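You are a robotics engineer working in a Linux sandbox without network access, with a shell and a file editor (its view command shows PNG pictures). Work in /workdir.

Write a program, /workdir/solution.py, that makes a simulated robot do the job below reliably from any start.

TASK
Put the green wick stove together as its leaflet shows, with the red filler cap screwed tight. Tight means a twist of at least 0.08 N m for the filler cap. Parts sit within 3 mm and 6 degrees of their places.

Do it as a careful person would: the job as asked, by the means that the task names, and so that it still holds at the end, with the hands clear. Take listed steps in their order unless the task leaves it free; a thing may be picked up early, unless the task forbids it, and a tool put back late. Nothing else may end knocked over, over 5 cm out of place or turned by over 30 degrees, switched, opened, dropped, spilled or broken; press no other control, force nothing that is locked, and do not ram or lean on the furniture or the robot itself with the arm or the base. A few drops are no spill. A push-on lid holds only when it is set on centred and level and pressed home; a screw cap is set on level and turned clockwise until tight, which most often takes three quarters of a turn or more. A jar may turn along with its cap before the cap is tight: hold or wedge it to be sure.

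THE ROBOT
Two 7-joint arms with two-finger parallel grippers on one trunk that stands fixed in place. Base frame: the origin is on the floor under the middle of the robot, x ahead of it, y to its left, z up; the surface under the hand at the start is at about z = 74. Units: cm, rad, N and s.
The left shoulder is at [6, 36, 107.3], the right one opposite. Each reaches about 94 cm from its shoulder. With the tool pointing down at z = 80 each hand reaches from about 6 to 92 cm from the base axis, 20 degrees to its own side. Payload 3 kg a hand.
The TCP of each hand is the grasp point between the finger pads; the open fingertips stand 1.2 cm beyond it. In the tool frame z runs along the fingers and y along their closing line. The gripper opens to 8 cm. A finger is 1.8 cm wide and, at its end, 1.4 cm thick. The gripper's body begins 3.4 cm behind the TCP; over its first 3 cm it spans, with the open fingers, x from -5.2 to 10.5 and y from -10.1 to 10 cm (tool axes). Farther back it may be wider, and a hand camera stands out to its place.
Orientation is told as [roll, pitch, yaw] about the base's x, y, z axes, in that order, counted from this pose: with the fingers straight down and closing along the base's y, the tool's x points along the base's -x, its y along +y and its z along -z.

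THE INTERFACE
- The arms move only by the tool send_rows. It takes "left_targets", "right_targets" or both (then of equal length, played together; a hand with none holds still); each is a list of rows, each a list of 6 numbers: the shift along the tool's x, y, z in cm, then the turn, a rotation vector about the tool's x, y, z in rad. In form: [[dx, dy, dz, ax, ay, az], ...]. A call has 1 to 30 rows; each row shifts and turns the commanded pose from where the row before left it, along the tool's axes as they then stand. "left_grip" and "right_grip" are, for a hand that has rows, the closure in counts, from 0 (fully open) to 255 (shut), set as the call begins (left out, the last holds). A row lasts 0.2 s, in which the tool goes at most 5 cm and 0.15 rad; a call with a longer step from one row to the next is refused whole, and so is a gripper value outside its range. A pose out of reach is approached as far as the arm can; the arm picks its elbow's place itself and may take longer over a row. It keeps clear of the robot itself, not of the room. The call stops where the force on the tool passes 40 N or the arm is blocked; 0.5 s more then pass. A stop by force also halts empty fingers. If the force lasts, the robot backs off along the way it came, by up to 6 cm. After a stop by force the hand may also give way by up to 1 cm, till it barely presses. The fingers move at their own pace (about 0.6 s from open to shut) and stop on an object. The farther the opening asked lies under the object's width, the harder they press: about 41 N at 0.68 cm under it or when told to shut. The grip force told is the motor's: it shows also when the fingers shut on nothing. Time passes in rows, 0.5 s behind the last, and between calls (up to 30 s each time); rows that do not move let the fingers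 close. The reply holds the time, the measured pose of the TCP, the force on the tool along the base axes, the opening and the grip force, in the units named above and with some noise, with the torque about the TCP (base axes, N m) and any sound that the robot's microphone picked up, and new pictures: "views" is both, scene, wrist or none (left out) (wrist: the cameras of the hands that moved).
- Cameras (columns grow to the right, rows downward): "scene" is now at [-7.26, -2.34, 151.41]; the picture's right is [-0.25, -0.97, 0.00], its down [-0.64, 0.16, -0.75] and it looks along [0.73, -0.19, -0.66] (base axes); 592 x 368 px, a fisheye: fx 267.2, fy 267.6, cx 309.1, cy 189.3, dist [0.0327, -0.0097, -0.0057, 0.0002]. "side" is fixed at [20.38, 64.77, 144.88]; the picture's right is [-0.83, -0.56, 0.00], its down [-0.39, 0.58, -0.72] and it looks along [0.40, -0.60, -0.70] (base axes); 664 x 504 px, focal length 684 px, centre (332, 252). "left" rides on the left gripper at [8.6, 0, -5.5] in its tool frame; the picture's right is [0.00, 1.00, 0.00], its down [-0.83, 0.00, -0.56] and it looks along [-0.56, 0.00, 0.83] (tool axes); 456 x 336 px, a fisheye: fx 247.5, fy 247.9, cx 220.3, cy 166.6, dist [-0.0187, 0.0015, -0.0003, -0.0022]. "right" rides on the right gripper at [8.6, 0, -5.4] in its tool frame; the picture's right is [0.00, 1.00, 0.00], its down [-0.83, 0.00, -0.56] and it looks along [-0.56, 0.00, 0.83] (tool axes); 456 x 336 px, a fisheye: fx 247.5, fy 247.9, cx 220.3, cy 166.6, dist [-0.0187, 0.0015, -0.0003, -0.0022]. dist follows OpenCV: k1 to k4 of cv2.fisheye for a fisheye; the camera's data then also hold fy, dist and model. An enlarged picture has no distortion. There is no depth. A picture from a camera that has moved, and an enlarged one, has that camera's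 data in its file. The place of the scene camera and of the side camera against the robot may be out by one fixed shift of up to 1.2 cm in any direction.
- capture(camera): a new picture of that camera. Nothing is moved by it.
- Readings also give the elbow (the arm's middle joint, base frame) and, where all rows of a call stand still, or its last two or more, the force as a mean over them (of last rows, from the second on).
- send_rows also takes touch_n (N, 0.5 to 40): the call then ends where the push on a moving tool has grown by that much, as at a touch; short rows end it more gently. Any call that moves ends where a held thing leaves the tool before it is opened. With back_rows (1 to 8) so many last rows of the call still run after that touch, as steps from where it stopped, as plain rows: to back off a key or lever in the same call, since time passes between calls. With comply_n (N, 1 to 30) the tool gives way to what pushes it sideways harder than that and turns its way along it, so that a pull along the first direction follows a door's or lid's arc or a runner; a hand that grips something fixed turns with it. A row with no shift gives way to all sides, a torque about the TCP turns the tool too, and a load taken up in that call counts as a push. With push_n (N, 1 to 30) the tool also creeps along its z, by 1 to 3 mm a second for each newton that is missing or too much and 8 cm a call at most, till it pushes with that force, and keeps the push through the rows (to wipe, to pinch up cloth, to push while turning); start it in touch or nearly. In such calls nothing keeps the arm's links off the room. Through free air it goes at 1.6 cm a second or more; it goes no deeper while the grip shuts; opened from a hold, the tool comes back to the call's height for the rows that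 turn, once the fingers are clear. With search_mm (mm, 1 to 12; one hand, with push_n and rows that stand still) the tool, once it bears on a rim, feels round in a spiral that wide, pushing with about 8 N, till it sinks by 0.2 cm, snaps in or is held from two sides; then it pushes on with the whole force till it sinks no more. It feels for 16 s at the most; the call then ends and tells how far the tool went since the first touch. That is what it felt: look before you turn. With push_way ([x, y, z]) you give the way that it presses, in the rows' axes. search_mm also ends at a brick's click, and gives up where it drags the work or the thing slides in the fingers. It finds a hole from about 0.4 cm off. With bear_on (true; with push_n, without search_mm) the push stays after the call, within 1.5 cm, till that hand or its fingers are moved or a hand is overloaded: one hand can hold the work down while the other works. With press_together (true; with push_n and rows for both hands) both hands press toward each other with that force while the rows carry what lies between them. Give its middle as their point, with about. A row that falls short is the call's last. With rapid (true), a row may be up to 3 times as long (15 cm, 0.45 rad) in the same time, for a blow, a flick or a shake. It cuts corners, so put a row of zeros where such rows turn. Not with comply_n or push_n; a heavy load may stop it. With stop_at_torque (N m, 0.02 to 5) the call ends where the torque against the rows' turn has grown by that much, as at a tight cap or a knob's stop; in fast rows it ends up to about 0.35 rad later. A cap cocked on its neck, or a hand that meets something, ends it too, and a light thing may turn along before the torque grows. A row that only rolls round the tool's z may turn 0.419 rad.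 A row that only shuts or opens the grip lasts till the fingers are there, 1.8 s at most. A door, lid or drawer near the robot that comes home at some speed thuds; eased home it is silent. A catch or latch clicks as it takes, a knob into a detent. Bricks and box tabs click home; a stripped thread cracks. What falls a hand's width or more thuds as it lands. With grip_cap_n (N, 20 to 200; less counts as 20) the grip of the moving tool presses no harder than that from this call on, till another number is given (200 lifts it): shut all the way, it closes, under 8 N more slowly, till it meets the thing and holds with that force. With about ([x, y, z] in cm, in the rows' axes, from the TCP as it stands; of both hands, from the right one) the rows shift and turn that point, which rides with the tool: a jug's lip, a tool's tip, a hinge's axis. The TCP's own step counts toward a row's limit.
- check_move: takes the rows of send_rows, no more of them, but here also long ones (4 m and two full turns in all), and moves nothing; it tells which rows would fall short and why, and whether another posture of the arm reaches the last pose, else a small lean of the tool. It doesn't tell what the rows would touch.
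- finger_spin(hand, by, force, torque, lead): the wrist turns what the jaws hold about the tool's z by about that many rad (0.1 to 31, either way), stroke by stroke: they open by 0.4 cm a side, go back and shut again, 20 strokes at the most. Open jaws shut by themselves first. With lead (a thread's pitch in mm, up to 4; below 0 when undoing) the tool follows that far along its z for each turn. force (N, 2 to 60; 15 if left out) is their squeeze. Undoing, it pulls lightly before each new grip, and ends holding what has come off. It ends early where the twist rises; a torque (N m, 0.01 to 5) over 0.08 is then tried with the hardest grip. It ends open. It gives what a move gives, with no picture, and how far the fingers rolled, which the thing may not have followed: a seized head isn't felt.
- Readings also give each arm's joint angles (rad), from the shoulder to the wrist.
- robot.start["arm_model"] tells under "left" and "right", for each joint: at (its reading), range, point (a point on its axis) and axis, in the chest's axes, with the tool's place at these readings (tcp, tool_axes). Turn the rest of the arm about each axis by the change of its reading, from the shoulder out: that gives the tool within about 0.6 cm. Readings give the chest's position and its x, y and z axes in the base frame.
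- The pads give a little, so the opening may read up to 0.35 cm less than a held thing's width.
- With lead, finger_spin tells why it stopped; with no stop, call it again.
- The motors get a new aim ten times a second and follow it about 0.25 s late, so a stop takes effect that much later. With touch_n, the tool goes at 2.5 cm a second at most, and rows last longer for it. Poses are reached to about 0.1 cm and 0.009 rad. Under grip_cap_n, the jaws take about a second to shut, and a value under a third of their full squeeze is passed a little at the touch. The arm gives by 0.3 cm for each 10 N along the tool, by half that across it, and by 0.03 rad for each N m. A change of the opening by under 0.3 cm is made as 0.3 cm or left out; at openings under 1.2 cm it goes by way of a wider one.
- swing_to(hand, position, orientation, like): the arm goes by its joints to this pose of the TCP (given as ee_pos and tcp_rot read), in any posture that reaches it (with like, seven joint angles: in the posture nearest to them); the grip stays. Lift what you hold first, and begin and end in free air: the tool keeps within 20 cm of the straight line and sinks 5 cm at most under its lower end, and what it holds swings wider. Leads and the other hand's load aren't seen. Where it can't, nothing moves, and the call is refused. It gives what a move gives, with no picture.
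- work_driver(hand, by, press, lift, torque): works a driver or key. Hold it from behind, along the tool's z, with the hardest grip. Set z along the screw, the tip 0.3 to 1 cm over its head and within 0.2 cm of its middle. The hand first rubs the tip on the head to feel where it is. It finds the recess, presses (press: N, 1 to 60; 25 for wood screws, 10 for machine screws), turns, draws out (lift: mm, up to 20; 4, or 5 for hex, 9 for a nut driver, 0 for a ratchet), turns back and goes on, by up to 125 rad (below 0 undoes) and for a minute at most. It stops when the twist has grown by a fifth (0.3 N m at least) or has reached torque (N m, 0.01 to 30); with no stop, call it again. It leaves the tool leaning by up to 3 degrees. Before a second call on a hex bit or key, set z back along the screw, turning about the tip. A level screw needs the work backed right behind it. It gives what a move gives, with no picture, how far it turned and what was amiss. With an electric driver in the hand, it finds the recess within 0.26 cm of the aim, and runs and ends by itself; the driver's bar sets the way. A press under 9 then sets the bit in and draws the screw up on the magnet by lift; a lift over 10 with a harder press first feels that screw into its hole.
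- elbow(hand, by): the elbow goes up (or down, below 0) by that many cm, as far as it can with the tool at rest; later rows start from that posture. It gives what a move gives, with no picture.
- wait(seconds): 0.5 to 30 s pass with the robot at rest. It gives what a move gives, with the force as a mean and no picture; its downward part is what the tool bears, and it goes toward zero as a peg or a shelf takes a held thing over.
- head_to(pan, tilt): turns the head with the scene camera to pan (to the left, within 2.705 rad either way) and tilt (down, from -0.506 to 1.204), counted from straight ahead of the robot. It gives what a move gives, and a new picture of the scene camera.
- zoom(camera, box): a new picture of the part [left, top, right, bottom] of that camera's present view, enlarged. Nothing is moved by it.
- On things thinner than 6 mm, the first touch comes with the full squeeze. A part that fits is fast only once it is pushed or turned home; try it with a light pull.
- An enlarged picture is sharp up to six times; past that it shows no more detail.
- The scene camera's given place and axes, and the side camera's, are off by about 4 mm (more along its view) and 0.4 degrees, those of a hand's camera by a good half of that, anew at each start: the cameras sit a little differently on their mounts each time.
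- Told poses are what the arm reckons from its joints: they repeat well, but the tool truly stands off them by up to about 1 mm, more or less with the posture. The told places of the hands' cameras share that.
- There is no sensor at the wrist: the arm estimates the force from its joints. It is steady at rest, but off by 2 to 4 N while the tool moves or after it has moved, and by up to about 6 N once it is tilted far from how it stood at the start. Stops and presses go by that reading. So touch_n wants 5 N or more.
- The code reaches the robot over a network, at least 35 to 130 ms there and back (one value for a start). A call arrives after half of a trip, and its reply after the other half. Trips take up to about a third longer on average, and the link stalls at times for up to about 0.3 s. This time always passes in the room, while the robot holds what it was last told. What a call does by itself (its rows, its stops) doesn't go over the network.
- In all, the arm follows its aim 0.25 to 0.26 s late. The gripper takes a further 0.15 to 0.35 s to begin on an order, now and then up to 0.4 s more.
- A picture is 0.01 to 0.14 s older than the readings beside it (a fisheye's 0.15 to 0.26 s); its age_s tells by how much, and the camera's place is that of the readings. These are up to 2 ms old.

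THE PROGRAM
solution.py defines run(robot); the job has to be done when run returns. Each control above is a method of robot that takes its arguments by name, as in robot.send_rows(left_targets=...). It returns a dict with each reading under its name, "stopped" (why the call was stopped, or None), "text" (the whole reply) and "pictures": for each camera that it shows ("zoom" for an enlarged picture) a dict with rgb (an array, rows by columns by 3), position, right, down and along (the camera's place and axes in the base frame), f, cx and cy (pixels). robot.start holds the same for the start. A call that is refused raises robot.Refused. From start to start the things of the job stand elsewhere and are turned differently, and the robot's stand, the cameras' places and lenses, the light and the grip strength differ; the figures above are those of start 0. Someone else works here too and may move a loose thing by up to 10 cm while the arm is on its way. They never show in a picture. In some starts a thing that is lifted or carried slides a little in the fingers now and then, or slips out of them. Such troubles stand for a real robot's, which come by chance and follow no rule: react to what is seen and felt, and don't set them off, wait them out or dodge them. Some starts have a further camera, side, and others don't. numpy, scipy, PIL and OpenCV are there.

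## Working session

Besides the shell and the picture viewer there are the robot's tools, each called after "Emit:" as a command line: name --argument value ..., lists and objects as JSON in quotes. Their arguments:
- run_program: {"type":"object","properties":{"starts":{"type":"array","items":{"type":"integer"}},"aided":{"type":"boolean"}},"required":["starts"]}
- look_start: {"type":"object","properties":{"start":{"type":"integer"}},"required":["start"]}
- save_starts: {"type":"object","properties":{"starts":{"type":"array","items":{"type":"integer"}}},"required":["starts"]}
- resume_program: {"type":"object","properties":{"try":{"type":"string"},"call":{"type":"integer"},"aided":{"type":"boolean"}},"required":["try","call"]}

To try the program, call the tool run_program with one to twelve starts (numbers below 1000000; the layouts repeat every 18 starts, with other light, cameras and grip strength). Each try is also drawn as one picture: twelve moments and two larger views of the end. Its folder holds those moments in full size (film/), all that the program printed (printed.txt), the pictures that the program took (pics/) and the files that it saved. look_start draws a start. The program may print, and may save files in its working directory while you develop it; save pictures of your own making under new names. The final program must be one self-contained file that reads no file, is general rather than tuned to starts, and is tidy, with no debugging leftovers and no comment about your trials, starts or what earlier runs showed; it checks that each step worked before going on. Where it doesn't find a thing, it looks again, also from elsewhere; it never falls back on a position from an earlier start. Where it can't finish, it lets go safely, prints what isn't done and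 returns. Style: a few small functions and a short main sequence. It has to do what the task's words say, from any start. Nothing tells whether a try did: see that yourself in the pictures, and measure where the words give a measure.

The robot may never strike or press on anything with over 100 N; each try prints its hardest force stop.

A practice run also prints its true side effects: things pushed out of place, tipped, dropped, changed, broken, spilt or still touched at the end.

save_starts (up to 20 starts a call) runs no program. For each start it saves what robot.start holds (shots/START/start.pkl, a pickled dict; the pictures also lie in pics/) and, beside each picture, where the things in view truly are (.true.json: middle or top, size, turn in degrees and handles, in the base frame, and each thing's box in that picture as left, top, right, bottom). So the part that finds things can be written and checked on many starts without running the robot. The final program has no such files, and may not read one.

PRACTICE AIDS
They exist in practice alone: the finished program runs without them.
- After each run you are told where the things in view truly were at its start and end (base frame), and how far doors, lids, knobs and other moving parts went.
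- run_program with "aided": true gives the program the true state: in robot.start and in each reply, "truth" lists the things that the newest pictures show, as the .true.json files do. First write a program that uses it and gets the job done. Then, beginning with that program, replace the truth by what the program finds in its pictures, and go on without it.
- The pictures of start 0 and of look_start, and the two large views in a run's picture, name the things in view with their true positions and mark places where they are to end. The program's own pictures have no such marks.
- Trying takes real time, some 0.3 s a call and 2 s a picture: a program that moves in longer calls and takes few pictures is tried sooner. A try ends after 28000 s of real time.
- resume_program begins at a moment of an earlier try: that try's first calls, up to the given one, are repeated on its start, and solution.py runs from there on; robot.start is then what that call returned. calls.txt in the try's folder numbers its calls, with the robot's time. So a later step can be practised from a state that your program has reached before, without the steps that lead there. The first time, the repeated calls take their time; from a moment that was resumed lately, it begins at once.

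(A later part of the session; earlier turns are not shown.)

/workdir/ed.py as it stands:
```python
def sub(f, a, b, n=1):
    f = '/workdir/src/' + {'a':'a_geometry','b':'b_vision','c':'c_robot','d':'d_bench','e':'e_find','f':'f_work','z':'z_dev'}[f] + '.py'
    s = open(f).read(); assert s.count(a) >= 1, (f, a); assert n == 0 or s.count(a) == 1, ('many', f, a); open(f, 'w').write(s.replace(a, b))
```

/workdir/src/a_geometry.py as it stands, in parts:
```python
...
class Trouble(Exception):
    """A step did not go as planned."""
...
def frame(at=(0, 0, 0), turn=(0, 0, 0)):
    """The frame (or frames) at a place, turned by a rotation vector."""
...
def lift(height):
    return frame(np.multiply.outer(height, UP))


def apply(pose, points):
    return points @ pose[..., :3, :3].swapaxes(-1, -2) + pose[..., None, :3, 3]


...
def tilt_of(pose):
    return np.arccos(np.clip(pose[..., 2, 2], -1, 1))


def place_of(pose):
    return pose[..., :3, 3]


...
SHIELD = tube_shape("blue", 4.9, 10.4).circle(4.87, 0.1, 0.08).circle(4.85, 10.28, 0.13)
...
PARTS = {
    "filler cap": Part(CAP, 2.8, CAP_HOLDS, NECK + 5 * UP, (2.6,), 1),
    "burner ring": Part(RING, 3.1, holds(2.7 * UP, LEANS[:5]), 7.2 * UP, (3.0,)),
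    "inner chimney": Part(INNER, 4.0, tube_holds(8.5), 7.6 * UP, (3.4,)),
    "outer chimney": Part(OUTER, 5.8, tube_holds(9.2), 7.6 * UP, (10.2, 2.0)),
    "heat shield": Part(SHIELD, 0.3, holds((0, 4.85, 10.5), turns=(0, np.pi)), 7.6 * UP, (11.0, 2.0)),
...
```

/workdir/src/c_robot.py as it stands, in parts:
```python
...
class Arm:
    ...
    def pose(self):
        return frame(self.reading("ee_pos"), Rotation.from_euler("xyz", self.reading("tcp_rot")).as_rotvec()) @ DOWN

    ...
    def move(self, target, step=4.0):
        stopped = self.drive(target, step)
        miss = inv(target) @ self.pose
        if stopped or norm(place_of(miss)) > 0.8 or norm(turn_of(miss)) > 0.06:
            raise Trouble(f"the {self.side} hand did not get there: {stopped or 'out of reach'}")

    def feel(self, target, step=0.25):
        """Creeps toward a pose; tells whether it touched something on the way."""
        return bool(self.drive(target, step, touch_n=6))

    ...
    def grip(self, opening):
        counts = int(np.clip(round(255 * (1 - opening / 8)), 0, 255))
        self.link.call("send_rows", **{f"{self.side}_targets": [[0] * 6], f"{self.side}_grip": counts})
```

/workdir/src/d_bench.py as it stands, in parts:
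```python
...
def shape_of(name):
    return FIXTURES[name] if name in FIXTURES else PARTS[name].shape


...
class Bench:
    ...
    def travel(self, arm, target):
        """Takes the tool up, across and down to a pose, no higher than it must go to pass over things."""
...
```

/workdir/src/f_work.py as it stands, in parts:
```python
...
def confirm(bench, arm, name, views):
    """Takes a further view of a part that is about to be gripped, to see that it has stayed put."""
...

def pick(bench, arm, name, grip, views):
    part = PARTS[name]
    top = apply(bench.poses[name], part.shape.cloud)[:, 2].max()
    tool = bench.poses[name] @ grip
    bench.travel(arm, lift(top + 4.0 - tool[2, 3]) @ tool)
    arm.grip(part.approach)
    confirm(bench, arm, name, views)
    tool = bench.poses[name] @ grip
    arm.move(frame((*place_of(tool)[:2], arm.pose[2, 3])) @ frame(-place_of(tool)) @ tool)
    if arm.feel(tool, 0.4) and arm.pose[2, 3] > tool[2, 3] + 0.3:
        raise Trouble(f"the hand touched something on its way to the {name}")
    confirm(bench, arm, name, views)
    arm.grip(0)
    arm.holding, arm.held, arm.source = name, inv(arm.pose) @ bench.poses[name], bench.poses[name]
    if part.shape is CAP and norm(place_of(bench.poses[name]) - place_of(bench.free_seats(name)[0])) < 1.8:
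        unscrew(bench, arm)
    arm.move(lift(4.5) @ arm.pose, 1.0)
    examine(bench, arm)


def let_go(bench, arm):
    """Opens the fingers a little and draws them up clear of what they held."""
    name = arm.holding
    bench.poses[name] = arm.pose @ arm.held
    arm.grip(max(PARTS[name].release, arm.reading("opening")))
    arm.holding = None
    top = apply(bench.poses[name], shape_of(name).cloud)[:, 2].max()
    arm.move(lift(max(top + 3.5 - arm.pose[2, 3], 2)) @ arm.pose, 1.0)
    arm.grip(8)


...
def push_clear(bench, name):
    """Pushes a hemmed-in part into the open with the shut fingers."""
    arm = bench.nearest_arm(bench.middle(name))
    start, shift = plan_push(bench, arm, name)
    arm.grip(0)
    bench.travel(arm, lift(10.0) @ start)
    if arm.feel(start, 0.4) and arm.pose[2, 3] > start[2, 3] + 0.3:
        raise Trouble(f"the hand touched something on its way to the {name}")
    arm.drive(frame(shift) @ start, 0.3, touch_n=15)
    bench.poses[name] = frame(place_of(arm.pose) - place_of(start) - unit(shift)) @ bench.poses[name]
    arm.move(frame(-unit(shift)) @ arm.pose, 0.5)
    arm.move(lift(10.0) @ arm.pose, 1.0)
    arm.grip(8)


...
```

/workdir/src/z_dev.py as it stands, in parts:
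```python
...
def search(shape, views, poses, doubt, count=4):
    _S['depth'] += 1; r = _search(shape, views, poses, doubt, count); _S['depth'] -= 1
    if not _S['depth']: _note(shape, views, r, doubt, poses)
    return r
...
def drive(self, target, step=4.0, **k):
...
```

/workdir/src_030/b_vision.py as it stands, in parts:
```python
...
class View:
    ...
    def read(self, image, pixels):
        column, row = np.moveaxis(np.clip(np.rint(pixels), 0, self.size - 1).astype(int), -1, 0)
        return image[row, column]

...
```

Emit:
run_program --starts '[3,5,14,17,19,20,22,23,24,25,26,28]' --aided true

```text
start 3: the program ran to its end; ended at 1210 s after 735 calls; force stops 0; side effects: none; picture: runs/039_start3/film.png
truly, at the start (base frame, cm): stove base middle [60.8, -0.9, 79.3], turned -92.0 degrees; burner ring middle [56.9, 15.7, 76.1], turned -92.0 degrees; inner chimney middle [49.8, -17.6, 79.1], turned 23.0 degrees; outer chimney middle [57.2, -38.4, 79.5], turned -93.0 degrees; heat shield middle [69.6, -29.5, 80.1], turned 26.0 degrees; stove leg middle [51.8, -26.6, 82.5], turned -92.0 degrees; stove leg middle [51.6, -32.4, 82.5], turned -92.0 degrees; stove leg middle [51.4, -38.2, 82.5], turned -92.0 degrees; pan support middle [59.0, 36.4, 76.1], turned 165.0 degrees; filler cap middle [66.4, 14.9, 75.7], turned -38.0 degrees; stove parts board middle [60.8, -0.9, 75.8], turned -92.0 degrees; stove leaflet middle [91.2, 13.5, 87.3], turned -82.0 degrees
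truly, at the end (base frame, cm): stove base middle [60.8, -0.9, 79.3], turned -93.0 degrees; burner ring middle [60.8, -1.0, 83.3], turned -103.0 degrees; inner chimney middle [60.7, -0.9, 86.7], turned 34.0 degrees; outer chimney middle [60.8, -0.9, 87.1], turned 175.0 degrees; heat shield middle [66.9, -23.9, 79.9], turned 15.0 degrees; stove leg middle [51.8, -26.6, 82.5], turned -92.0 degrees; stove leg middle [51.6, -32.4, 82.5], turned -92.0 degrees; stove leg middle [51.4, -38.2, 82.5], turned -92.0 degrees; pan support middle [59.0, 36.4, 76.1], turned 165.0 degrees; filler cap middle [53.4, -0.6, 80.8], turned -143.0 degrees
Trouble: the left hand did not get there: the held thing left the tool (test).
Trouble: the burner ring is no longer where it was.
Trouble: the right hand did not get there: the held thing left the tool (test).
Trouble: the hand touched something on its way to the heat shield.
Trouble: the hand touched something on its way to the heat shield.
Trouble: the hand touched something on its way to the heat shield.
Trouble: the hand touched something on its way to the heat shield.
Trouble: the hand touched something on its way to the heat shield.
Trouble: the hand touched something on its way to the heat shield.
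Trouble: the hand touched something on its way to the heat shield.
Trouble: the hand touched something on its way to the heat shield.
Trouble: the hand touched something on its way to the heat shield.
Trouble: the hand touched something on its way to the heat shield.
Trouble: the hand touched something on its way to the heat shield.
Trouble: the hand touched something on its way to the heat shield.
Trouble: the hand touched something on its way to the heat shield.
Not done: heat shield, first leg, second leg, third leg, pan support

start 5: the program ran to its end; ended at 902 s after 486 calls; force stops 0; side effects: none; picture: runs/039_start5/film.png
truly, at the start (base frame, cm): stove base middle [77.6, 1.3, 79.3], turned -92.0 degrees; burner ring middle [73.6, 17.9, 76.1], turned -92.0 degrees; inner chimney middle [71.0, -16.2, 79.1], turned -148.0 degrees; outer chimney middle [82.3, -17.4, 79.5], turned -134.0 degrees; heat shield middle [85.0, -31.4, 80.1], turned 134.0 degrees; stove leg middle [68.8, -24.5, 82.5], turned -92.0 degrees; stove leg middle [68.7, -30.3, 82.5], turned -92.0 degrees; stove leg middle [68.5, -36.1, 82.5], turned -92.0 degrees; pan support middle [75.2, 40.1, 76.1], turned -65.0 degrees; filler cap middle [91.2, 17.8, 75.4], turned -31.0 degrees
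truly, at the end (base frame, cm): stove base middle [77.6, 1.3, 79.3], turned -92.0 degrees; burner ring middle [77.6, 1.3, 83.3], turned -90.0 degrees; inner chimney middle [77.5, 1.3, 86.7], turned -60.0 degrees; outer chimney middle [86.4, -13.4, 77.8], turned -148.0 degrees; heat shield middle [71.9, 17.0, 80.1], turned -169.0 degrees; stove leg middle [68.8, -24.5, 82.5], turned -92.0 degrees; stove leg middle [68.7, -30.3, 82.5], turned -92.0 degrees; stove leg middle [68.5, -36.1, 82.5], turned -92.0 degrees; pan support middle [75.2, 40.1, 76.1], turned -65.0 degrees; filler cap middle [70.2, 1.6, 80.8], turned 6.0 degrees
Trouble: the right hand did not get there: the held thing left the tool (test).
Trouble: there is no way to take the outer chimney.
Trouble: there is no way to take the outer chimney.
Trouble: there is no way to take the outer chimney.
Trouble: there is no way to take the outer chimney.
Trouble: there is no way to take the outer chimney.
Trouble: there is no way to take the outer chimney.
Trouble: there is no way to take the outer chimney.
Trouble: there is no way to take the outer chimney.
Trouble: there is no way to take the outer chimney.
Trouble: there is no way to take the outer chimney.
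Trouble: there is no way to take the outer chimney.
Not done: outer chimney, heat shield, first leg, second leg, third leg, pan support

start 14: the program ran to its end; ended at 1074 s after 669 calls; force stops 0; side effects: none; picture: runs/039_start14/film.png
truly, at the start (base frame, cm): stove base middle [45.7, -4.0, 79.3], turned -90.0 degrees; burner ring middle [41.3, 12.5, 76.1], turned -90.0 degrees; inner chimney middle [41.9, -24.9, 79.1], turned -20.0 degrees; outer chimney middle [57.2, -21.9, 79.5], turned -123.0 degrees; heat shield middle [46.3, -38.4, 80.1], turned 26.0 degrees; stove leg middle [37.5, -30.0, 82.5], turned -90.0 degrees; stove leg middle [37.5, -35.8, 82.5], turned -90.0 degrees; stove leg middle [37.4, -41.6, 82.5], turned -90.0 degrees; pan support middle [50.1, 31.6, 76.1], turned -162.0 degrees; filler cap middle [54.4, 14.8, 75.7], turned 156.0 degrees; stove leaflet middle [79.3, 11.3, 87.3], turned -84.0 degrees; sieve disc middle [59.5, -58.5, 75.0], turned -90.0 degrees; stove parts board middle [45.7, -4.0, 75.8], turned -90.0 degrees
truly, at the end (base frame, cm): stove base middle [45.6, -4.0, 79.3], turned -91.0 degrees; burner ring middle [45.7, -3.9, 83.3], turned -61.0 degrees; inner chimney middle [45.6, -3.9, 86.7], turned 31.0 degrees; outer chimney middle [45.7, -3.7, 87.1], turned -91.0 degrees; heat shield middle [48.9, -26.3, 79.8], turned 7.0 degrees; stove leg middle [37.5, -30.0, 82.5], turned -90.0 degrees; stove leg middle [37.5, -35.8, 82.5], turned -90.0 degrees; stove leg middle [37.4, -41.6, 82.5], turned -90.0 degrees; pan support middle [50.1, 31.6, 76.1], turned -162.0 degrees; filler cap middle [38.2, -3.9, 80.8], turned -149.0 degrees
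Trouble: the left hand did not get there: the held thing left the tool (test).
Trouble: the right hand did not get there: the held thing left the tool (test).
Trouble: the right hand did not get there: the held thing left the tool (test).
Trouble: the hand touched something on its way to the heat shield.
Trouble: the hand touched something on its way to the heat shield.
Trouble: the hand touched something on its way to the heat shield.
Trouble: the hand touched something on its way to the heat shield.
Trouble: the hand touched something on its way to the heat shield.
Trouble: the hand touched something on its way to the heat shield.
Trouble: the hand touched something on its way to the heat shield.
Trouble: the hand touched something on its way to the heat shield.
Trouble: the hand touched something on its way to the heat shield.
Trouble: the hand touched something on its way to the heat shield.
Trouble: the hand touched something on its way to the heat shield.
Trouble: the hand touched something on its way to the heat shield.
Trouble: the hand touched something on its way to the heat shield.
Not done: heat shield, first leg, second leg, third leg, pan support

start 17: the program ran to its end; ended at 1794 s after 1150 calls; force stops 0; side effects: none; picture: runs/039_start17/film.png
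truly, at the start (base frame, cm): stove base middle [56.0, 11.2, 79.3], turned -91.0 degrees; burner ring middle [51.7, 27.7, 76.1], turned -91.0 degrees; inner chimney middle [48.6, -8.7, 79.1], turned -140.0 degrees; outer chimney middle [66.4, -7.3, 79.5], turned -59.0 degrees; heat shield middle [54.6, -25.2, 80.1], turned -5.0 degrees; stove leg middle [47.6, -14.7, 82.5], turned -91.0 degrees; stove leg middle [47.5, -20.5, 82.5], turned -91.0 degrees; stove leg middle [47.4, -26.3, 82.5], turned -91.0 degrees; pan support middle [49.4, 45.1, 76.1], turned 164.0 degrees; filler cap middle [63.8, 33.1, 75.7], turned -11.0 degrees; stove parts board middle [56.0, 11.2, 75.8], turned -91.0 degrees; sieve disc middle [69.5, -43.5, 75.0], turned -90.0 degrees; stove leaflet middle [84.4, 23.6, 87.3], turned -86.0 degrees
truly, at the end (base frame, cm): stove base middle [55.9, 11.2, 79.3], turned -91.0 degrees; burner ring middle [50.9, 31.3, 76.1], turned 122.0 degrees; inner chimney middle [48.6, -8.7, 79.1], turned -140.0 degrees; outer chimney middle [66.4, -7.3, 79.5], turned -59.0 degrees; heat shield middle [54.6, -25.2, 80.1], turned -5.0 degrees; stove leg middle [47.6, -14.7, 82.5], turned -91.0 degrees; stove leg middle [47.5, -20.5, 82.5], turned -91.0 degrees; stove leg middle [47.4, -26.3, 82.5], turned -91.0 degrees; pan support middle [49.4, 45.1, 76.1], turned 164.0 degrees; filler cap middle [48.5, 11.2, 80.8], turned -20.0 degrees
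Trouble: the left hand did not get there: the held thing left the tool (test).
Trouble: the burner ring is nowhere to be seen.
Trouble: the burner ring is nowhere to be seen.
Trouble: the burner ring is nowhere to be seen.
Trouble: the burner ring is nowhere to be seen.
Trouble: the burner ring is nowhere to be seen.
Trouble: the burner ring is nowhere to be seen.
Trouble: the burner ring is nowhere to be seen.
Trouble: the burner ring is nowhere to be seen.
Trouble: the burner ring is nowhere to be seen.
Trouble: the burner ring is nowhere to be seen.
Trouble: the burner ring is nowhere to be seen.
Trouble: the burner ring is nowhere to be seen.
Trouble: the burner ring is nowhere to be seen.
Not done: burner ring, inner chimney, outer chimney, heat shield, first leg, second leg, third leg, pan support

start 19: the program ran to its end; ended at 1249 s after 838 calls; force stops 0; side effects: ks outer was dropped, not set down; ks leg0 was dropped, not set down; ks leg2 was dropped, not set down; picture: runs/039_start19/film.png
truly, at the start (base frame, cm): stove base middle [61.6, -4.6, 79.3], turned -88.0 degrees; burner ring middle [56.7, 11.8, 76.1], turned -88.0 degrees; inner chimney middle [50.9, -24.6, 79.1], turned 32.0 degrees; outer chimney middle [80.8, -22.3, 76.9], turned 86.0 degrees; heat shield middle [65.1, -36.0, 80.1], turned 30.0 degrees; stove leg middle [54.3, -30.8, 82.5], turned -88.0 degrees; stove leg middle [54.5, -36.6, 82.5], turned -88.0 degrees; stove leg middle [54.7, -42.4, 82.5], turned -88.0 degrees; pan support middle [55.1, 32.0, 76.1], turned 17.0 degrees; filler cap middle [74.3, 19.0, 75.3], turned 93.0 degrees; sieve disc middle [74.5, -58.5, 75.0], turned -90.0 degrees; stove parts board middle [61.6, -4.6,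 75.8], turned -88.0 degrees
truly, at the end (base frame, cm): stove base middle [61.6, -4.6, 79.3], turned -88.0 degrees; burner ring middle [61.6, -4.6, 83.3], turned -76.0 degrees; inner chimney middle [61.6, -4.6, 86.7], turned -55.0 degrees; outer chimney middle [61.6, -4.6, 87.1], turned 95.0 degrees; heat shield middle [61.5, -4.5, 87.7], turned 63.0 degrees; stove leg middle [69.5, -4.4, 87.5], turned 48.0 degrees; stove leg middle [57.3, 2.3, 87.5], turned -57.0 degrees; stove leg middle [57.7, -11.6, 87.5], turned -69.0 degrees; pan support middle [61.1, -3.8, 95.1], turned 31.0 degrees; filler cap middle [54.2, -4.8, 80.8], turned 19.0 degrees
Trouble: the left hand did not get there: the held thing left the tool (test).
Trouble: the heat shield is no longer where it was.
Trouble: the right hand did not get there: the held thing left the tool (test).
Trouble: the right hand did not get there: the held thing left the tool (test).
The stove is assembled.

start 20: the program ran to its end; ended at 883 s after 475 calls; force stops 0; side effects: none; picture: runs/039_start20/film.png
truly, at the start (base frame, cm): stove base middle [52.6, 6.0, 79.3], turned -90.0 degrees; burner ring middle [48.2, 22.5, 76.1], turned -90.0 degrees; inner chimney middle [51.4, -35.5, 79.1], turned 45.0 degrees; outer chimney middle [50.4, -10.7, 79.5], turned -164.0 degrees; heat shield middle [55.4, -23.6, 80.1], turned 89.0 degrees; stove leg middle [44.5, -20.0, 82.5], turned -90.0 degrees; stove leg middle [44.5, -25.8, 82.5], turned -90.0 degrees; stove leg middle [44.5, -31.6, 82.5], turned -90.0 degrees; pan support middle [53.7, 39.5, 76.1], turned -90.0 degrees; filler cap middle [42.6, 37.2, 75.7], turned -180.0 degrees; stove parts board middle [52.6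, 6.0, 75.8], turned -90.0 degrees; stove leaflet middle [80.1, 17.4, 87.3], turned -89.0 degrees; sieve disc middle [64.5, -48.5, 75.0], turned -90.0 degrees; pulp bag middle [78.5, -48.5, 77.2], turned -90.0 degrees
truly, at the end (base frame, cm): stove base middle [52.2, 5.4, 79.3], turned -90.0 degrees; burner ring middle [59.1, 13.5, 79.8], turned -58.0 degrees; inner chimney middle [51.4, -35.5, 79.1], turned 45.0 degrees; outer chimney middle [50.4, -10.7, 79.5], turned -164.0 degrees; heat shield middle [55.4, -23.7, 80.1], turned 89.0 degrees; stove leg middle [44.5, -20.0, 82.5], turned -90.0 degrees; stove leg middle [44.5, -25.8, 82.5], turned -90.0 degrees; stove leg middle [44.5, -31.6, 82.5], turned -90.0 degrees; pan support middle [53.7, 39.4, 76.1], turned -90.0 degrees; filler cap middle [44.8, 5.4, 80.8], turned 174.0 degrees
Trouble: the left hand did not get there: the held thing left the tool (test).
Not done: burner ring, inner chimney, outer chimney, heat shield, first leg, second leg, third leg, pan support

start 22: the program ran to its end; ended at 1464 s after 975 calls; force stops 0; side effects: ks leg2 on the floor; ks outer was dropped, not set down; ks burner was dropped, not set down; ks leg2 was dropped, not set down; picture: runs/039_start22/film.png
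truly, at the start (base frame, cm): stove base middle [41.6, -5.0, 79.3], turned -88.0 degrees; burner ring middle [36.7, 11.4, 76.1], turned -88.0 degrees; inner chimney middle [47.9, -45.7, 79.1], turned 178.0 degrees; outer chimney middle [47.2, -25.2, 79.5], turned 167.0 degrees; heat shield middle [46.9, -35.8, 80.1], turned -88.0 degrees; stove leg middle [34.3, -31.2, 82.5], turned -88.0 degrees; stove leg middle [34.4, -37.0, 82.5], turned -88.0 degrees; stove leg middle [34.6, -42.8, 82.5], turned -88.0 degrees; pan support middle [40.3, 31.3, 76.1], turned -23.0 degrees; filler cap middle [49.6, 16.8, 75.7], turned -97.0 degrees; stove leaflet middle [78.1, 2.4, 87.3], turned -110.0 degrees; stove parts board middle [41.6, -5.0, 75.8], turned -88.0 degrees
truly, at the end (base frame, cm): stove base middle [41.5, -4.9, 79.3], turned -89.0 degrees; burner ring middle [41.5, -4.9, 83.3], turned -103.0 degrees; inner chimney middle [41.5, -5.0, 86.7], turned -178.0 degrees; outer chimney middle [41.5, -4.9, 87.1], turned -16.0 degrees; heat shield middle [41.6, -4.9, 87.7], turned -36.0 degrees; stove leg middle [49.6, -4.8, 87.5], turned 31.0 degrees; stove leg middle [37.2, 1.9, 87.5], turned -59.0 degrees; stove leg middle [13.2, -31.5, 0.6], turned -86.0 degrees; pan support middle [40.3, 31.3, 76.1], turned -23.0 degrees; filler cap middle [34.1, -5.0, 80.8], turned -24.0 degrees
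truly, parts that move: light switch rocker turns from -7 (shut) to 7 (open) degrees: 7 at the start, 7 to 7 on the way, 7 at the end
Trouble: the left hand did not get there: the held thing left the tool (test).
Trouble: the right hand did not get there: the held thing left the tool (test).
Trouble: the right hand did not get there: the held thing left the tool (test).
Trouble: the third leg is nowhere to be seen.
Trouble: the third leg is nowhere to be seen.
Trouble: the third leg is nowhere to be seen.
Trouble: no hand gets a view of the third leg.
Trouble: no hand gets a view of the third leg.
Trouble: no hand gets a view of the third leg.
Trouble: no hand gets a view of the third leg.
Trouble: no hand gets a view of the third leg.
Trouble: no hand gets a view of the third leg.
Trouble: no hand gets a view of the third leg.
Trouble: no hand gets a view of the third leg.
Trouble: no hand gets a view of the third leg.
Trouble: no hand gets a view of the third leg.
Not done: third leg, pan support

start 23: the program ran to its end; ended at 1349 s after 837 calls; force stops 0; side effects: none; picture: runs/039_start23/film.png
truly, at the start (base frame, cm): stove base middle [77.6, 1.3, 79.3], turned -92.0 degrees; burner ring middle [73.6, 17.9, 76.1], turned -92.0 degrees; inner chimney middle [71.0, -16.2, 79.1], turned -148.0 degrees; outer chimney middle [82.3, -17.4, 79.5], turned -134.0 degrees; heat shield middle [85.0, -31.4, 80.1], turned 134.0 degrees; stove leg middle [68.8, -24.5, 82.5], turned -92.0 degrees; stove leg middle [68.7, -30.3, 82.5], turned -92.0 degrees; stove leg middle [68.5, -36.1, 82.5], turned -92.0 degrees; pan support middle [75.2, 40.1, 76.1], turned -65.0 degrees; filler cap middle [91.2, 17.8, 75.4], turned -31.0 degrees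; stove parts board middle [77.6, 1.3, 75.8], turned -92.0 degrees
truly, at the end (base frame, cm): stove base middle [77.6, 1.3, 79.3], turned -92.0 degrees; burner ring middle [77.5, 1.3, 83.3], turned -85.0 degrees; inner chimney middle [77.5, 1.3, 86.7], turned -76.0 degrees; outer chimney middle [77.5, 1.3, 87.1], turned 118.0 degrees; heat shield middle [77.6, 1.3, 87.7], turned 116.0 degrees; stove leg middle [85.5, 1.0, 87.5], turned 33.0 degrees; stove leg middle [73.8, 8.4, 87.5], turned -3.0 degrees; stove leg middle [73.2, -5.5, 87.5], turned -77.0 degrees; pan support middle [78.5, 1.2, 95.1], turned -92.0 degrees; filler cap middle [70.2, 1.6, 80.8], turned 120.0 degrees
Trouble: the left hand did not get there: the held thing left the tool (test).
Trouble: the right hand did not get there: the held thing left the tool (test).
Trouble: the right hand did not get there: stopped in row 5 (right hand): the held thing left the tool; the commanded pose is now the measured one.
Trouble: the left hand did not get there: the held thing left the tool (test).
The stove is assembled.

start 24: the program ran to its end; ended at 1517 s after 962 calls; force stops 0; side effects: ks outer was dropped, not set down; ks leg0 was dropped, not set down; ks leg1 was dropped, not set down; picture: runs/039_start24/film.png
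truly, at the start (base frame, cm): stove base middle [62.6, -1.3, 79.3], turned -91.0 degrees; burner ring middle [52.4, 18.0, 76.1], turned 82.0 degrees; inner chimney middle [65.6, -19.7, 79.1], turned 78.0 degrees; outer chimney middle [81.2, -19.4, 76.9], turned -80.0 degrees; heat shield middle [73.1, -34.1, 80.1], turned -57.0 degrees; stove leg middle [54.4, -27.2, 82.5], turned -91.0 degrees; stove leg middle [54.3, -33.0, 82.5], turned -91.0 degrees; stove leg middle [54.3, -38.8, 82.5], turned -91.0 degrees; pan support middle [58.3, 38.2, 76.1], turned 50.0 degrees; filler cap middle [74.1, 15.5, 75.7], turned 67.0 degrees; stove parts board middle [62.6, -1.3, 75.8], turned -91.0 degrees; sieve disc middle [74.5, -53.5, 75.0], turned -90.0 degrees
truly, at the end (base frame, cm): stove base middle [62.6, -1.3, 79.3], turned -91.0 degrees; burner ring middle [62.6, -1.3, 83.3], turned 64.0 degrees; inner chimney middle [62.6, -1.3, 86.7], turned 70.0 degrees; outer chimney middle [62.7, -1.4, 87.1], turned -11.0 degrees; heat shield middle [62.6, -1.2, 87.7], turned -35.0 degrees; stove leg middle [70.6, -1.4, 87.5], turned 1.0 degrees; stove leg middle [58.7, 5.7, 87.5], turned 14.0 degrees; stove leg middle [58.5, -8.2, 87.5], turned -69.0 degrees; pan support middle [62.2, -0.5, 95.1], turned 29.0 degrees; filler cap middle [55.2, -1.2, 80.8], turned 123.0 degrees
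Trouble: the burner ring is no longer where it was.
Trouble: the left hand did not get there: the held thing left the tool (test).
Trouble: the right hand did not get there: the held thing left the tool (test).
Trouble: the right hand did not get there: the held thing left the tool (test).
The stove is assembled.

start 25: the program ran to its end; ended at 1286 s after 846 calls; force stops 0; side effects: ks inner was dropped, not set down; ks shield was dropped, not set down; ks leg0 was dropped, not set down; picture: runs/039_start25/film.png
truly, at the start (base frame, cm): stove base middle [46.5, -9.2, 79.3], turned -91.0 degrees; burner ring middle [42.3, 7.4, 76.1], turned -91.0 degrees; inner chimney middle [30.3, -54.9, 76.0], turned 132.0 degrees; outer chimney middle [53.5, -29.9, 79.5], turned 81.0 degrees; heat shield middle [46.2, -41.0, 80.1], turned -17.0 degrees; stove leg middle [38.0, -35.0, 82.5], turned -91.0 degrees; stove leg middle [37.9, -40.8, 82.5], turned -91.0 degrees; stove leg middle [37.8, -46.6, 82.5], turned -91.0 degrees; pan support middle [41.9, 23.9, 76.1], turned -80.0 degrees; filler cap middle [52.3, 5.9, 75.7], turned 31.0 degrees; stove parts board middle [46.5, -9.2, 75.8], turned -91.0 degrees; stove leaflet middle [74.2, 10.6, 87.3], turned -87.0 degrees
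truly, at the end (base frame, cm): stove base middle [46.5, -9.2, 79.3], turned -91.0 degrees; burner ring middle [46.5, -9.2, 83.3], turned -117.0 degrees; inner chimney middle [46.6, -9.2, 86.7], turned 61.0 degrees; outer chimney middle [46.5, -9.2, 87.1], turned -11.0 degrees; heat shield middle [46.5, -9.1, 87.7], turned -128.0 degrees; stove leg middle [54.5, -9.3, 87.5], turned 106.0 degrees; stove leg middle [42.5, -2.2, 87.5], turned -75.0 degrees; stove leg middle [42.3, -16.0, 87.5], turned -66.0 degrees; pan support middle [47.4, -9.2, 95.1], turned -91.0 degrees; filler cap middle [39.1, -9.0, 80.8], turned 100.0 degrees
Trouble: the right hand did not get there: the held thing left the tool (test).
Trouble: the left hand did not get there: the held thing left the tool (test).
Trouble: the right hand did not get there: the held thing left the tool (test).
The stove is assembled.

start 26: the program ran to its end; ended at 1443 s after 925 calls; force stops 0; side effects: none; picture: runs/039_start26/film.png
truly, at the start (base frame, cm): stove base middle [51.4, -1.0, 79.3], turned -89.0 degrees; burner ring middle [46.7, 15.4, 76.1], turned -89.0 degrees; inner chimney middle [34.2, -32.3, 75.9], turned -95.0 degrees; outer chimney middle [65.9, -20.5, 79.1], turned 159.0 degrees; heat shield middle [53.0, -35.9, 80.1], turned -79.0 degrees; stove leg middle [43.7, -27.1, 82.5], turned -89.0 degrees; stove leg middle [43.7, -32.9, 82.5], turned -89.0 degrees; stove leg middle [43.8, -38.7, 82.5], turned -89.0 degrees; pan support middle [54.1, 35.4, 76.1], turned -100.0 degrees; filler cap middle [62.7, 15.3, 75.7], turned 14.0 degrees; stove leaflet middle [83.5, 14.5, 87.3], turned -83.0 degrees; sieve disc middle [64.5, -53.5, 75.0], turned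 -90.0 degrees; stove parts board middle [51.4, -1.0, 75.8], turned -89.0 degrees
truly, at the end (base frame, cm): stove base middle [51.4, -1.0, 79.3], turned -90.0 degrees; burner ring middle [51.4, -1.0, 83.3], turned -64.0 degrees; inner chimney middle [51.5, -1.0, 86.7], turned -13.0 degrees; outer chimney middle [51.4, -1.0, 87.1], turned -95.0 degrees; heat shield middle [51.4, -0.9, 87.7], turned -36.0 degrees; stove leg middle [59.3, -0.9, 87.5], turned 0.0 degrees; stove leg middle [47.3, 5.9, 87.5], turned 180.0 degrees; stove leg middle [47.4, -8.0, 87.5], turned -63.0 degrees; pan support middle [52.4, -1.0, 95.1], turned -89.0 degrees; filler cap middle [44.0, -1.1, 80.8], turned 79.0 degrees
Trouble: the left hand did not get there: the held thing left the tool (test).
Trouble: the right hand did not get there: the held thing left the tool (test).
Trouble: the right hand did not get there: the held thing left the tool (test).
The stove is assembled.

start 28: the program ran to its end; ended at 1375 s after 855 calls; force stops 0; side effects: none; picture: runs/039_start28/film.png
truly, at the start (base frame, cm): stove base middle [56.5, -4.5, 79.3], turned -90.0 degrees; burner ring middle [52.0, 12.0, 76.1], turned -90.0 degrees; inner chimney middle [38.2, -22.7, 76.0], turned 85.0 degrees; outer chimney middle [55.8, -54.0, 76.8], turned -178.0 degrees; heat shield middle [65.3, -28.8, 80.1], turned 127.0 degrees; stove leg middle [48.5, -30.5, 82.5], turned -90.0 degrees; stove leg middle [48.5, -36.3, 82.5], turned -90.0 degrees; stove leg middle [48.5, -42.1, 82.5], turned -90.0 degrees; pan support middle [55.7, 32.4, 76.1], turned 14.0 degrees; filler cap middle [69.4, 14.5, 75.5], turned -124.0 degrees; stove leaflet middle [87.4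, 12.4, 87.3], turned -101.0 degrees; stove parts board middle [56.5, -4.5, 75.8], turned -90.0 degrees
truly, at the end (base frame, cm): stove base middle [56.4, -4.5, 79.3], turned -90.0 degrees; burner ring middle [56.4, -4.4, 83.3], turned -73.0 degrees; inner chimney middle [56.3, -4.4, 86.7], turned -160.0 degrees; outer chimney middle [56.5, -4.4, 87.1], turned 25.0 degrees; heat shield middle [61.5, -18.6, 79.9], turned -162.0 degrees; stove leg middle [48.5, -30.5, 82.5], turned -90.0 degrees; stove leg middle [48.5, -36.3, 82.5], turned -90.0 degrees; stove leg middle [48.5, -42.1, 82.5], turned -90.0 degrees; pan support middle [55.7, 32.4, 76.1], turned 14.0 degrees; filler cap middle [49.0, -4.4, 80.8], turned 116.0 degrees
Trouble: the left hand did not get there: the held thing left the tool (test).
Trouble: the right hand did not get there: the held thing left the tool (test).
Trouble: the hand touched something on its way to the heat shield.
Trouble: the hand touched something on its way to the heat shield.
Trouble: the hand touched something on its way to the heat shield.
Trouble: the hand touched something on its way to the heat shield.
Trouble: the hand touched something on its way to the heat shield.
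Trouble: the hand touched something on its way to the heat shield.
Trouble: the hand touched something on its way to the heat shield.
Trouble: the hand touched something on its way to the heat shield.
Trouble: the hand touched something on its way to the heat shield.
Trouble: the hand touched something on its way to the heat shield.
Trouble: the hand touched something on its way to the heat shield.
Trouble: the hand touched something on its way to the heat shield.
Trouble: the hand touched something on its way to the heat shield.
Not done: heat shield, first leg, second leg, third leg, pan support
```

```bash
cd /workdir; python - <<'E'
import glob,re
for f in sorted(glob.glob('runs/*/log.txt')):
    L=open(f).read().split('\n')
    for i,l in enumerate(L):
        if 'stop send_rows' in l and 'left the tool' in l:
            prev=[x for x in L[:i] if re.search(r'confirm|examine|track_base|plan ',x)][-1]
            pl=[x for x in L[:i] if '] plan ' in x][-1]
            c=lambda x:int(re.match(r'\[(\d+)',x)[1])
            print(f.split('/')[1],re.search(r'row \d+',l)[0],'calls since',c(l)-c(prev),re.search(r'confirm|examine|track_base|plan ',prev)[0],'|',pl.split('plan ')[1][:62])
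E
```

```text
015_start3 row 4 calls since 1 examine | outer chimney right final grip [ 0.  -0.   7.9] 12.0 pick [ 57
016_start14 row 4 calls since 2 confirm | pan support left final grip [ 2.4  -4.16  2.15] 0.0 pick [47.7
017_start0 row 5 calls since 2 confirm | heat shield right final grip [-4.16 -2.4  10.8 ] 0.0 pick [ 64
017_start4 row 5 calls since 2 confirm | inner chimney left final grip [0.  0.  7.2] 0.0 pick [33.54 13
017_start9 row 3 calls since 1 examine | outer chimney right final grip [-0.  -0.   7.9] 0.0 pick [ 59.
017_start9 row 4 calls since 2 confirm | outer chimney right spot grip [0.6 0.  4.6] 90.0 pick [ 65.14 
017_start9 row 3 calls since 1 examine | outer chimney left final grip [0.  0.  7.9] 0.0 pick [41.4  17
018_start5 row 5 calls since 2 confirm | second leg right final grip [ 0.   0.  12.4] 24.0 pick [ 68.75
020_start16 row 5 calls since 2 confirm | second leg right spot grip [1.5 0.  7. ] 90.0 pick [ 50.9  -25
026_start16 row 10 calls since 3 track_base | burner ring left final grip [ 0.  -0.   2.7] 0.0 pick [39.43 2
026_start3 row 1 calls since 2 examine | third leg right spot grip [ 0.8 -0.   7. ] 90.0 pick [ 53.59 -
027_start29 row 5 calls since 2 confirm | heat shield right final grip [-3.43  3.43 10.8 ] 0.0 pick [ 57
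028_start28 row 4 calls since 2 confirm | pan support left final grip [ 2.7  -4.68  2.15] 0.0 pick [59.8
033_start0 row 4 calls since 1 examine | inner chimney right spot grip [0.  0.  6.5] 45.0 pick [ 60.23 
034_start9 row 12 calls since 2 examine | inner chimney right spot grip [ 0.   -0.    4.25] 90.0 pick [ 
036_start4 row 1 calls since 2 track_base | heat shield right final grip [-2.43  4.2  10.8 ] 0.0 pick [ 49
036_start5 row 1 calls since 2 examine | outer chimney left spot grip [0.35 0.   7.55] 45.0 pick [69.27
038_start0 row 4 calls since 2 confirm | heat shield right final grip [-2.43 -4.2  10.8 ] 0.0 pick [ 65
038_start0 row 5 calls since 2 confirm | pan support left final grip [-5.5   0.    2.15] 0.0 pick [60.5
038_start16 row 5 calls since 2 confirm | heat shield right final grip [-1.26  4.68 10.8 ] 0.0 pick [ 57
038_start5 row 5 calls since 2 confirm | outer chimney left final grip [ 0.  -0.   7.2] 12.0 pick [70.2
038_start5 row 4 calls since 2 confirm | first leg left spot grip [ 1.02  0.   13.33] 72.0 pick [68.6  
038_start5 row 5 calls since 2 confirm | first leg left spot grip [ 0.8  0.  13. ] 90.0 pick [69.19 20.
039_start23 row 5 calls since 2 confirm | second leg right final grip [ 0.   0.  12.4] 24.0 pick [ 68.58
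```

```bash
cd /workdir && for s in 3 14 28; do echo == $s; grep -n -A16 "test drop heat" runs/039_start$s/log.txt | cut -c1-230; done; echo; grep -E "plan |push|TROUBLE" runs/039_start20/log.txt | tail -32 | cut -c1-200
```

```text
== 3
166:[435 686s]    test drop heat shield 0.53 [  3.95 -13.56  20.97]
167-[435 686s] TROUBLE the right hand did not get there: the held thing left the tool (test)
168-[440 695s] recover
169-[447 706s]   #98 inspect heat shield 0.09 [ 64.3  -14.62  79.76] tilt 4.7 err [-2.8   9.28 -0.14] true tilt 90
170-[447 706s]   #99 inspect heat shield 0.22 [ 65.6 -17.5  78.8] tilt 35.7 err [-1.5  6.4 -1.1] true tilt 90
171-[447 706s]   #100 inspect heat shield 0.25 [ 66.21 -16.31  79.1 ] tilt 79.0 err [-0.89  7.59 -0.8 ] true tilt 90
172-[451 711s]   #101 spot heat shield 0.92 [ 67.1  -23.91  79.73] tilt 90.2 err [-0.   -0.01 -0.17] true tilt 90
173-[458 720s]   #102 inspect heat shield 0.89 [ 67.   -23.88  79.93] tilt 90.0 err [-0.1   0.02  0.03] true tilt 90
174-[458 720s]   #103 inspect heat shield 0.89 [ 67.   -23.88  79.93] tilt 90.0 err [-0.1   0.02  0.03] true tilt 90
175-[458 720s]   #104 inspect heat shield 0.89 [ 67.   -23.88  79.93] tilt 90.0 err [-0.1   0.02  0.03] true tilt 90
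176-[458 720s] is_seated heat shield False [  5.34 -17.89   4.92]
177-[459 720s] plan heat shield right spot grip [-0.   -4.85 10.5 ] 45.0 pick [ 73.29 -27.35  79.81] lean 45 heading 109 wound 1.0 place [ 70.44 -24.06  85.4 ] lean 45 heading 75 wound 0.3
178-[464 732s]   #105 confirm heat shield 0.90 [ 67.05 -23.84  79.94] tilt 90.1 err [-0.05  0.06  0.04] true tilt 90
179-[466 736s]    stop send_rows stopped in row 11 (right hand): TOUCH [[-2.0, -2.3, 2.1]]
180-[466 736s] TROUBLE the hand touched something on its way to the heat shield
181-[472 748s] recover
182-[479 758s]   #106 inspect heat shield 0.89 [ 66.77 -23.95  79.92] tilt 90.0 err [-0.13  0.05  0.02] true tilt 90
== 14
129:[359 570s]    test drop heat shield 0.62 [  0.22 -13.14  21.1 ]
130-[359 570s] TROUBLE the right hand did not get there: the held thing left the tool (test)
131-[364 578s] recover
132-[371 587s]   #71 inspect heat shield 0.14 [ 44.67 -18.27  80.77] tilt 9.0 err [-3.33  8.23  0.87] true tilt 90
133-[371 587s]   #72 inspect heat shield 0.25 [ 47.36 -19.84  78.1 ] tilt 28.7 err [-0.64  6.66 -1.8 ] true tilt 90
134-[371 587s]   #73 inspect heat shield 0.25 [ 46.31 -18.23  78.55] tilt 97.9 err [-1.69  8.27 -1.35] true tilt 90
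135-[375 592s]   #74 spot heat shield 0.92 [ 47.99 -26.42  79.72] tilt 91.0 err [-0.01  0.08 -0.18] true tilt 90
136-[383 601s]   #75 inspect heat shield 0.83 [ 47.95 -26.34  79.91] tilt 89.8 err [-0.05  0.16  0.01] true tilt 90
137-[383 601s]   #76 inspect heat shield 0.84 [ 47.95 -26.34  79.91] tilt 89.8 err [-0.05  0.16  0.01] true tilt 90
138-[383 601s]   #77 inspect heat shield 0.89 [ 47.94 -26.32  79.93] tilt 90.1 err [-0.06  0.18  0.03] true tilt 90
139-[383 601s] is_seated heat shield False [  1.6  -17.28   4.94]
140-[384 601s] plan heat shield right spot grip [ 0.   -4.85 10.5 ] 45.0 pick [ 53.71 -30.6   79.8 ] lean 45 heading -79 wound -2.3 place [ 48.92 -29.12  85.4 ] lean 45 heading 150 wound 1.7
141-[389 612s]   #78 confirm heat shield 0.89 [ 47.95 -26.31  79.94] tilt 89.9 err [-0.05  0.19  0.04] true tilt 90
142-[391 615s]    stop send_rows stopped in row 10 (right hand): TOUCH [[2.0, -1.7, 2.0]]
143-[391 615s] TROUBLE the hand touched something on its way to the heat shield
144-[397 625s] recover
145-[405 635s]   #79 inspect heat shield 0.89 [ 48.49 -26.23  79.93] tilt 90.0 err [-0.11  0.17  0.03] true tilt 90
== 28
199:[553 856s]    test drop heat shield 0.62 [ 3.49 -9.36 20.92]
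200-[553 856s] TROUBLE the right hand did not get there: the held thing left the tool (test)
201-[558 863s] recover
202-[568 874s]   #112 track_base stove base 0.71 [56.42 -4.54 79.3 ] tilt 0.1 err [ 0.02 -0.04 -0.  ] true tilt 0
203-[568 874s]   #113 inspect heat shield 0.11 [ 60.18 -15.43  80.21] tilt 6.5 err [-1.12  3.27  0.31] true tilt 90
204-[568 874s]   #114 inspect heat shield 0.33 [ 59.76 -17.23  78.6 ] tilt 33.3 err [-1.54  1.47 -1.3 ] true tilt 90
205-[572 880s]   #115 spot heat shield 0.90 [ 61.23 -18.88  79.4 ] tilt 89.6 err [-0.07 -0.18 -0.5 ] true tilt 90
206-[580 889s]   #116 inspect heat shield 0.87 [ 61.22 -18.78  79.91] tilt 89.9 err [-0.08 -0.08  0.01] true tilt 90
207-[580 889s]   #117 inspect heat shield 0.87 [ 61.22 -18.78  79.91] tilt 89.9 err [-0.08 -0.08  0.01] true tilt 90
208-[580 889s]   #118 inspect heat shield 0.87 [ 61.22 -18.78  79.91] tilt 89.9 err [-0.08 -0.08  0.01] true tilt 90
209-[580 889s] is_seated heat shield False [ 3.16 -9.3   4.9 ]
210-[581 889s] plan heat shield right spot grip [ 0.   -4.85 10.5 ] 45.0 pick [ 67.51 -22.24  79.81] lean 45 heading -71 wound -2.2 place [ 60.09 -30.29  85.4 ] lean 45 heading 150 wound 1.7
211-[586 901s]   #119 confirm heat shield 0.89 [ 61.2  -18.8   79.95] tilt 89.9 err [-0.1  -0.1   0.05] true tilt 90
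212-[588 904s]    stop send_rows stopped in row 10 (right hand): TOUCH [[2.2, 0.1, 3.8]]
213-[588 904s] TROUBLE the hand touched something on its way to the heat shield
214-[594 914s] recover
215-[602 926s]   #120 inspect heat shield 0.88 [ 61.12 -18.83  79.92] tilt 89.9 err [-0.08 -0.03  0.02] true tilt 90

[198 362s] plan_push burner ring [62.07 19.08 78.1 ] lean 0 heading -123 wound -1.1 shift [-2.18 -3.35 -0.  ]
[205 390s] push_clear
[225 412s] plan burner ring NO WAY
[226 412s] plan_push burner ring [61.97 18.22 78.1 ] lean 0 heading -125 wound -1.1 shift [-2.29 -3.28 -0.  ]
[234 440s] push_clear
[244 450s] plan burner ring NO WAY
[245 450s] plan_push burner ring [62.7  18.68 78.1 ] lean 0 heading -128 wound -1.2 shift [-2.48 -3.14 -0.  ]
[253 480s] push_clear
[272 501s] plan burner ring NO WAY
[273 501s] plan_push burner ring [62.8  18.89 78.1 ] lean 0 heading -127 wound -1.1 shift [-2.43 -3.17 -0.  ]
[281 528s] push_clear
[300 551s] plan burner ring NO WAY
[301 551s] plan_push burner ring [62.44 18.58 78.1 ] lean 0 heading -126 wound -1.1 shift [-2.35 -3.24 -0.  ]
[309 579s] push_clear
[329 600s] plan burner ring NO WAY
[330 600s] plan_push burner ring [62.63 18.4  78.52] lean 0 heading -127 wound -1.1 shift [-2.39 -3.21 -0.  ]
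[338 629s] push_clear
[358 650s] plan burner ring NO WAY
[359 650s] plan_push burner ring [62.9  18.82 78.76] lean 0 heading -127 wound -1.1 shift [-2.42 -3.18 -0.  ]
[367 681s] push_clear
[386 702s] plan burner ring NO WAY
[387 702s] plan_push burner ring [62.41 17.85 78.57] lean 0 heading -128 wound -1.1 shift [-2.48 -3.14 -0.  ]
[395 730s] push_clear
[405 740s] plan burner ring NO WAY
[406 740s] plan_push burner ring [62.8  18.16 78.1 ] lean 0 heading -130 wound -1.2 shift [-2.59 -3.05 -0.  ]
[414 768s] push_clear
[434 792s] plan burner ring NO WAY
[435 792s] plan_push burner ring [62.95 18.31 78.45] lean 0 heading -130 wound -1.2 shift [-2.57 -3.06 -0.  ]
[443 820s] push_clear
[463 841s] plan burner ring NO WAY
[464 841s] plan_push burner ring [62.32 17.86 78.74] lean 0 heading -128 wound -1.1 shift [-2.46 -3.15 -0.  ]
[472 872s] push_clear
```

```bash
cd /workdir && python - <<'E'
from ed import sub
sub('f','''def pick(bench, arm, name, grip, views):
    part = PARTS[name]
    top = apply(bench.poses[name], part.shape.cloud)[:, 2].max()
    tool = bench.poses[name] @ grip
    bench.travel(arm, lift(top + 4.0 - tool[2, 3]) @ tool)
    arm.grip(part.approach)
    confirm(bench, arm, name, views)
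    tool = bench.poses[name] @ grip
    arm.move(frame((*place_of(tool)[:2], arm.pose[2, 3])) @ frame(-place_of(tool)) @ tool)
    if arm.feel(tool, 0.4) and arm.pose[2, 3] > tool[2, 3] + 0.3:
        raise Trouble(f"the hand touched something on its way to the {name}")
    confirm(bench, arm, name, views)
''','''def reach_down(arm, name, tool):
    if arm.feel(tool, 0.4) and arm.pose[2, 3] > tool[2, 3] + 0.3:
        raise Trouble(f"the hand touched something on its way to the {name}")


def by_the_mouth(bench, name):
    """Whether the part is a shield on its side, whose wall the fingers can't reach or leave straight from above."""
    return shape_of(name) is SHIELD and tilt_of(bench.poses[name]) > 0.5


def pick(bench, arm, name, grip, views):
    """Grips a part, lifts it a little and measures how it sits in the fingers."""
    part = PARTS[name]
    top = apply(bench.poses[name], part.shape.cloud)[:, 2].max()
    entry = grip @ lift(-3.0) if by_the_mouth(bench, name) else grip
    tool = bench.poses[name] @ entry
    bench.travel(arm, lift(top + 4.0 - tool[2, 3]) @ tool)
    arm.grip(part.approach)
    confirm(bench, arm, name, views)
    tool = bench.poses[name] @ entry
    arm.move(lift(arm.pose[2, 3] - tool[2, 3]) @ tool)
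    reach_down(arm, name, tool)
    if entry is not grip:
        reach_down(arm, name, bench.poses[name] @ grip)
    confirm(bench, arm, name, views)
''')
sub('f','''    arm.holding = None
    top = apply(''','''    arm.holding = None
    if by_the_mouth(bench, name):
        arm.move(arm.pose @ lift(-3.0), 1.0)
    top = apply(''')
sub('f','''    if arm.feel(start, 0.4) and arm.pose[2, 3] > start[2, 3] + 0.3:
        raise Trouble(f"the hand touched something on its way to the {name}")
    arm.drive(frame(shift)''','''    reach_down(arm, name, start)
    arm.drive(frame(shift)''')
E
cp z_dev_clean.py src/z_dev.py; ./mk.sh; sed -n 436,443p runs/039_start3/calls.txt | cut -c1-120; sed -n 360,366p runs/039_start14/calls.txt | cut -c1-120;  sed -n 554,560p runs/039_start28/calls.txt | cut -c1-120
```

```text
ok 0.5 {'filler cap': 79, 'burner ring': 15, 'inner chimney': 79, 'outer chimney': 68, 'heat shield': 54, 'pan support': 20, 'first leg': 65, 'second leg': 65, 'third leg': 65}
436 687.1 s send_rows
437 688.5 s send_rows
438 692.3 s send_rows
439 693.9 s send_rows
440 695.3 s swing_to
441 698.6 s send_rows
442 699.4 s send_rows
443 700.5 s wait
360 570.7 s send_rows
361 572.1 s send_rows
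362 575.4 s send_rows
363 576.9 s send_rows
364 577.7 s swing_to
365 580.4 s send_rows
366 581.1 s send_rows
554 856.6 s send_rows
555 857.9 s send_rows
556 860.9 s send_rows
557 861.6 s send_rows
558 862.6 s swing_to
559 865.7 s send_rows
560 866.4 s send_rows
```

Emit:
resume_program --try "039_start3" --call 440 --aided true

```text
start 3: the program crashed; ended at 651 s after 0 calls; force stops 0; side effects: none; picture: runs/040_start3/film.png
truly, at the start (base frame, cm): stove base middle [60.8, -0.9, 79.3], turned -92.0 degrees; burner ring middle [56.9, 15.7, 76.1], turned -92.0 degrees; inner chimney middle [49.8, -17.6, 79.1], turned 23.0 degrees; outer chimney middle [57.2, -38.4, 79.5], turned -93.0 degrees; heat shield middle [69.6, -29.5, 80.1], turned 26.0 degrees; stove leg middle [51.8, -26.6, 82.5], turned -92.0 degrees; stove leg middle [51.6, -32.4, 82.5], turned -92.0 degrees; stove leg middle [51.4, -38.2, 82.5], turned -92.0 degrees; pan support middle [59.0, 36.4, 76.1], turned 165.0 degrees; filler cap middle [66.4, 14.9, 75.7], turned -38.0 degrees; stove parts board middle [60.8, -0.9, 75.8], turned -92.0 degrees; stove leaflet middle [91.2, 13.5, 87.3], turned -82.0 degrees
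truly, at the end (base frame, cm): stove base middle [60.8, -0.9, 79.3], turned -92.0 degrees; burner ring middle [56.9, 15.7, 76.1], turned -92.0 degrees; inner chimney middle [60.8, -0.9, 86.3], turned 34.0 degrees; outer chimney middle [60.8, -1.0, 86.7], turned 175.0 degrees; heat shield middle [66.9, -24.3, 79.9], turned 15.0 degrees; stove leg middle [51.8, -26.6, 82.5], turned -92.0 degrees; stove leg middle [51.6, -32.4, 82.5], turned -92.0 degrees; stove leg middle [51.4, -38.2, 82.5], turned -92.0 degrees; pan support middle [59.0, 36.4, 76.1], turned 165.0 degrees; filler cap middle [62.8, 12.6, 76.3], turned -124.0 degrees
CRASH
Traceback (most recent call last):
  File "solution.py", line 1644, in run
    _log('END', _S['bench'].mounted, f'{_t.process_time():.0f}cpu')
                ^^^^^^^^^^^^^^^^^^^
AttributeError: 'NoneType' object has no attribute 'mounted'
```

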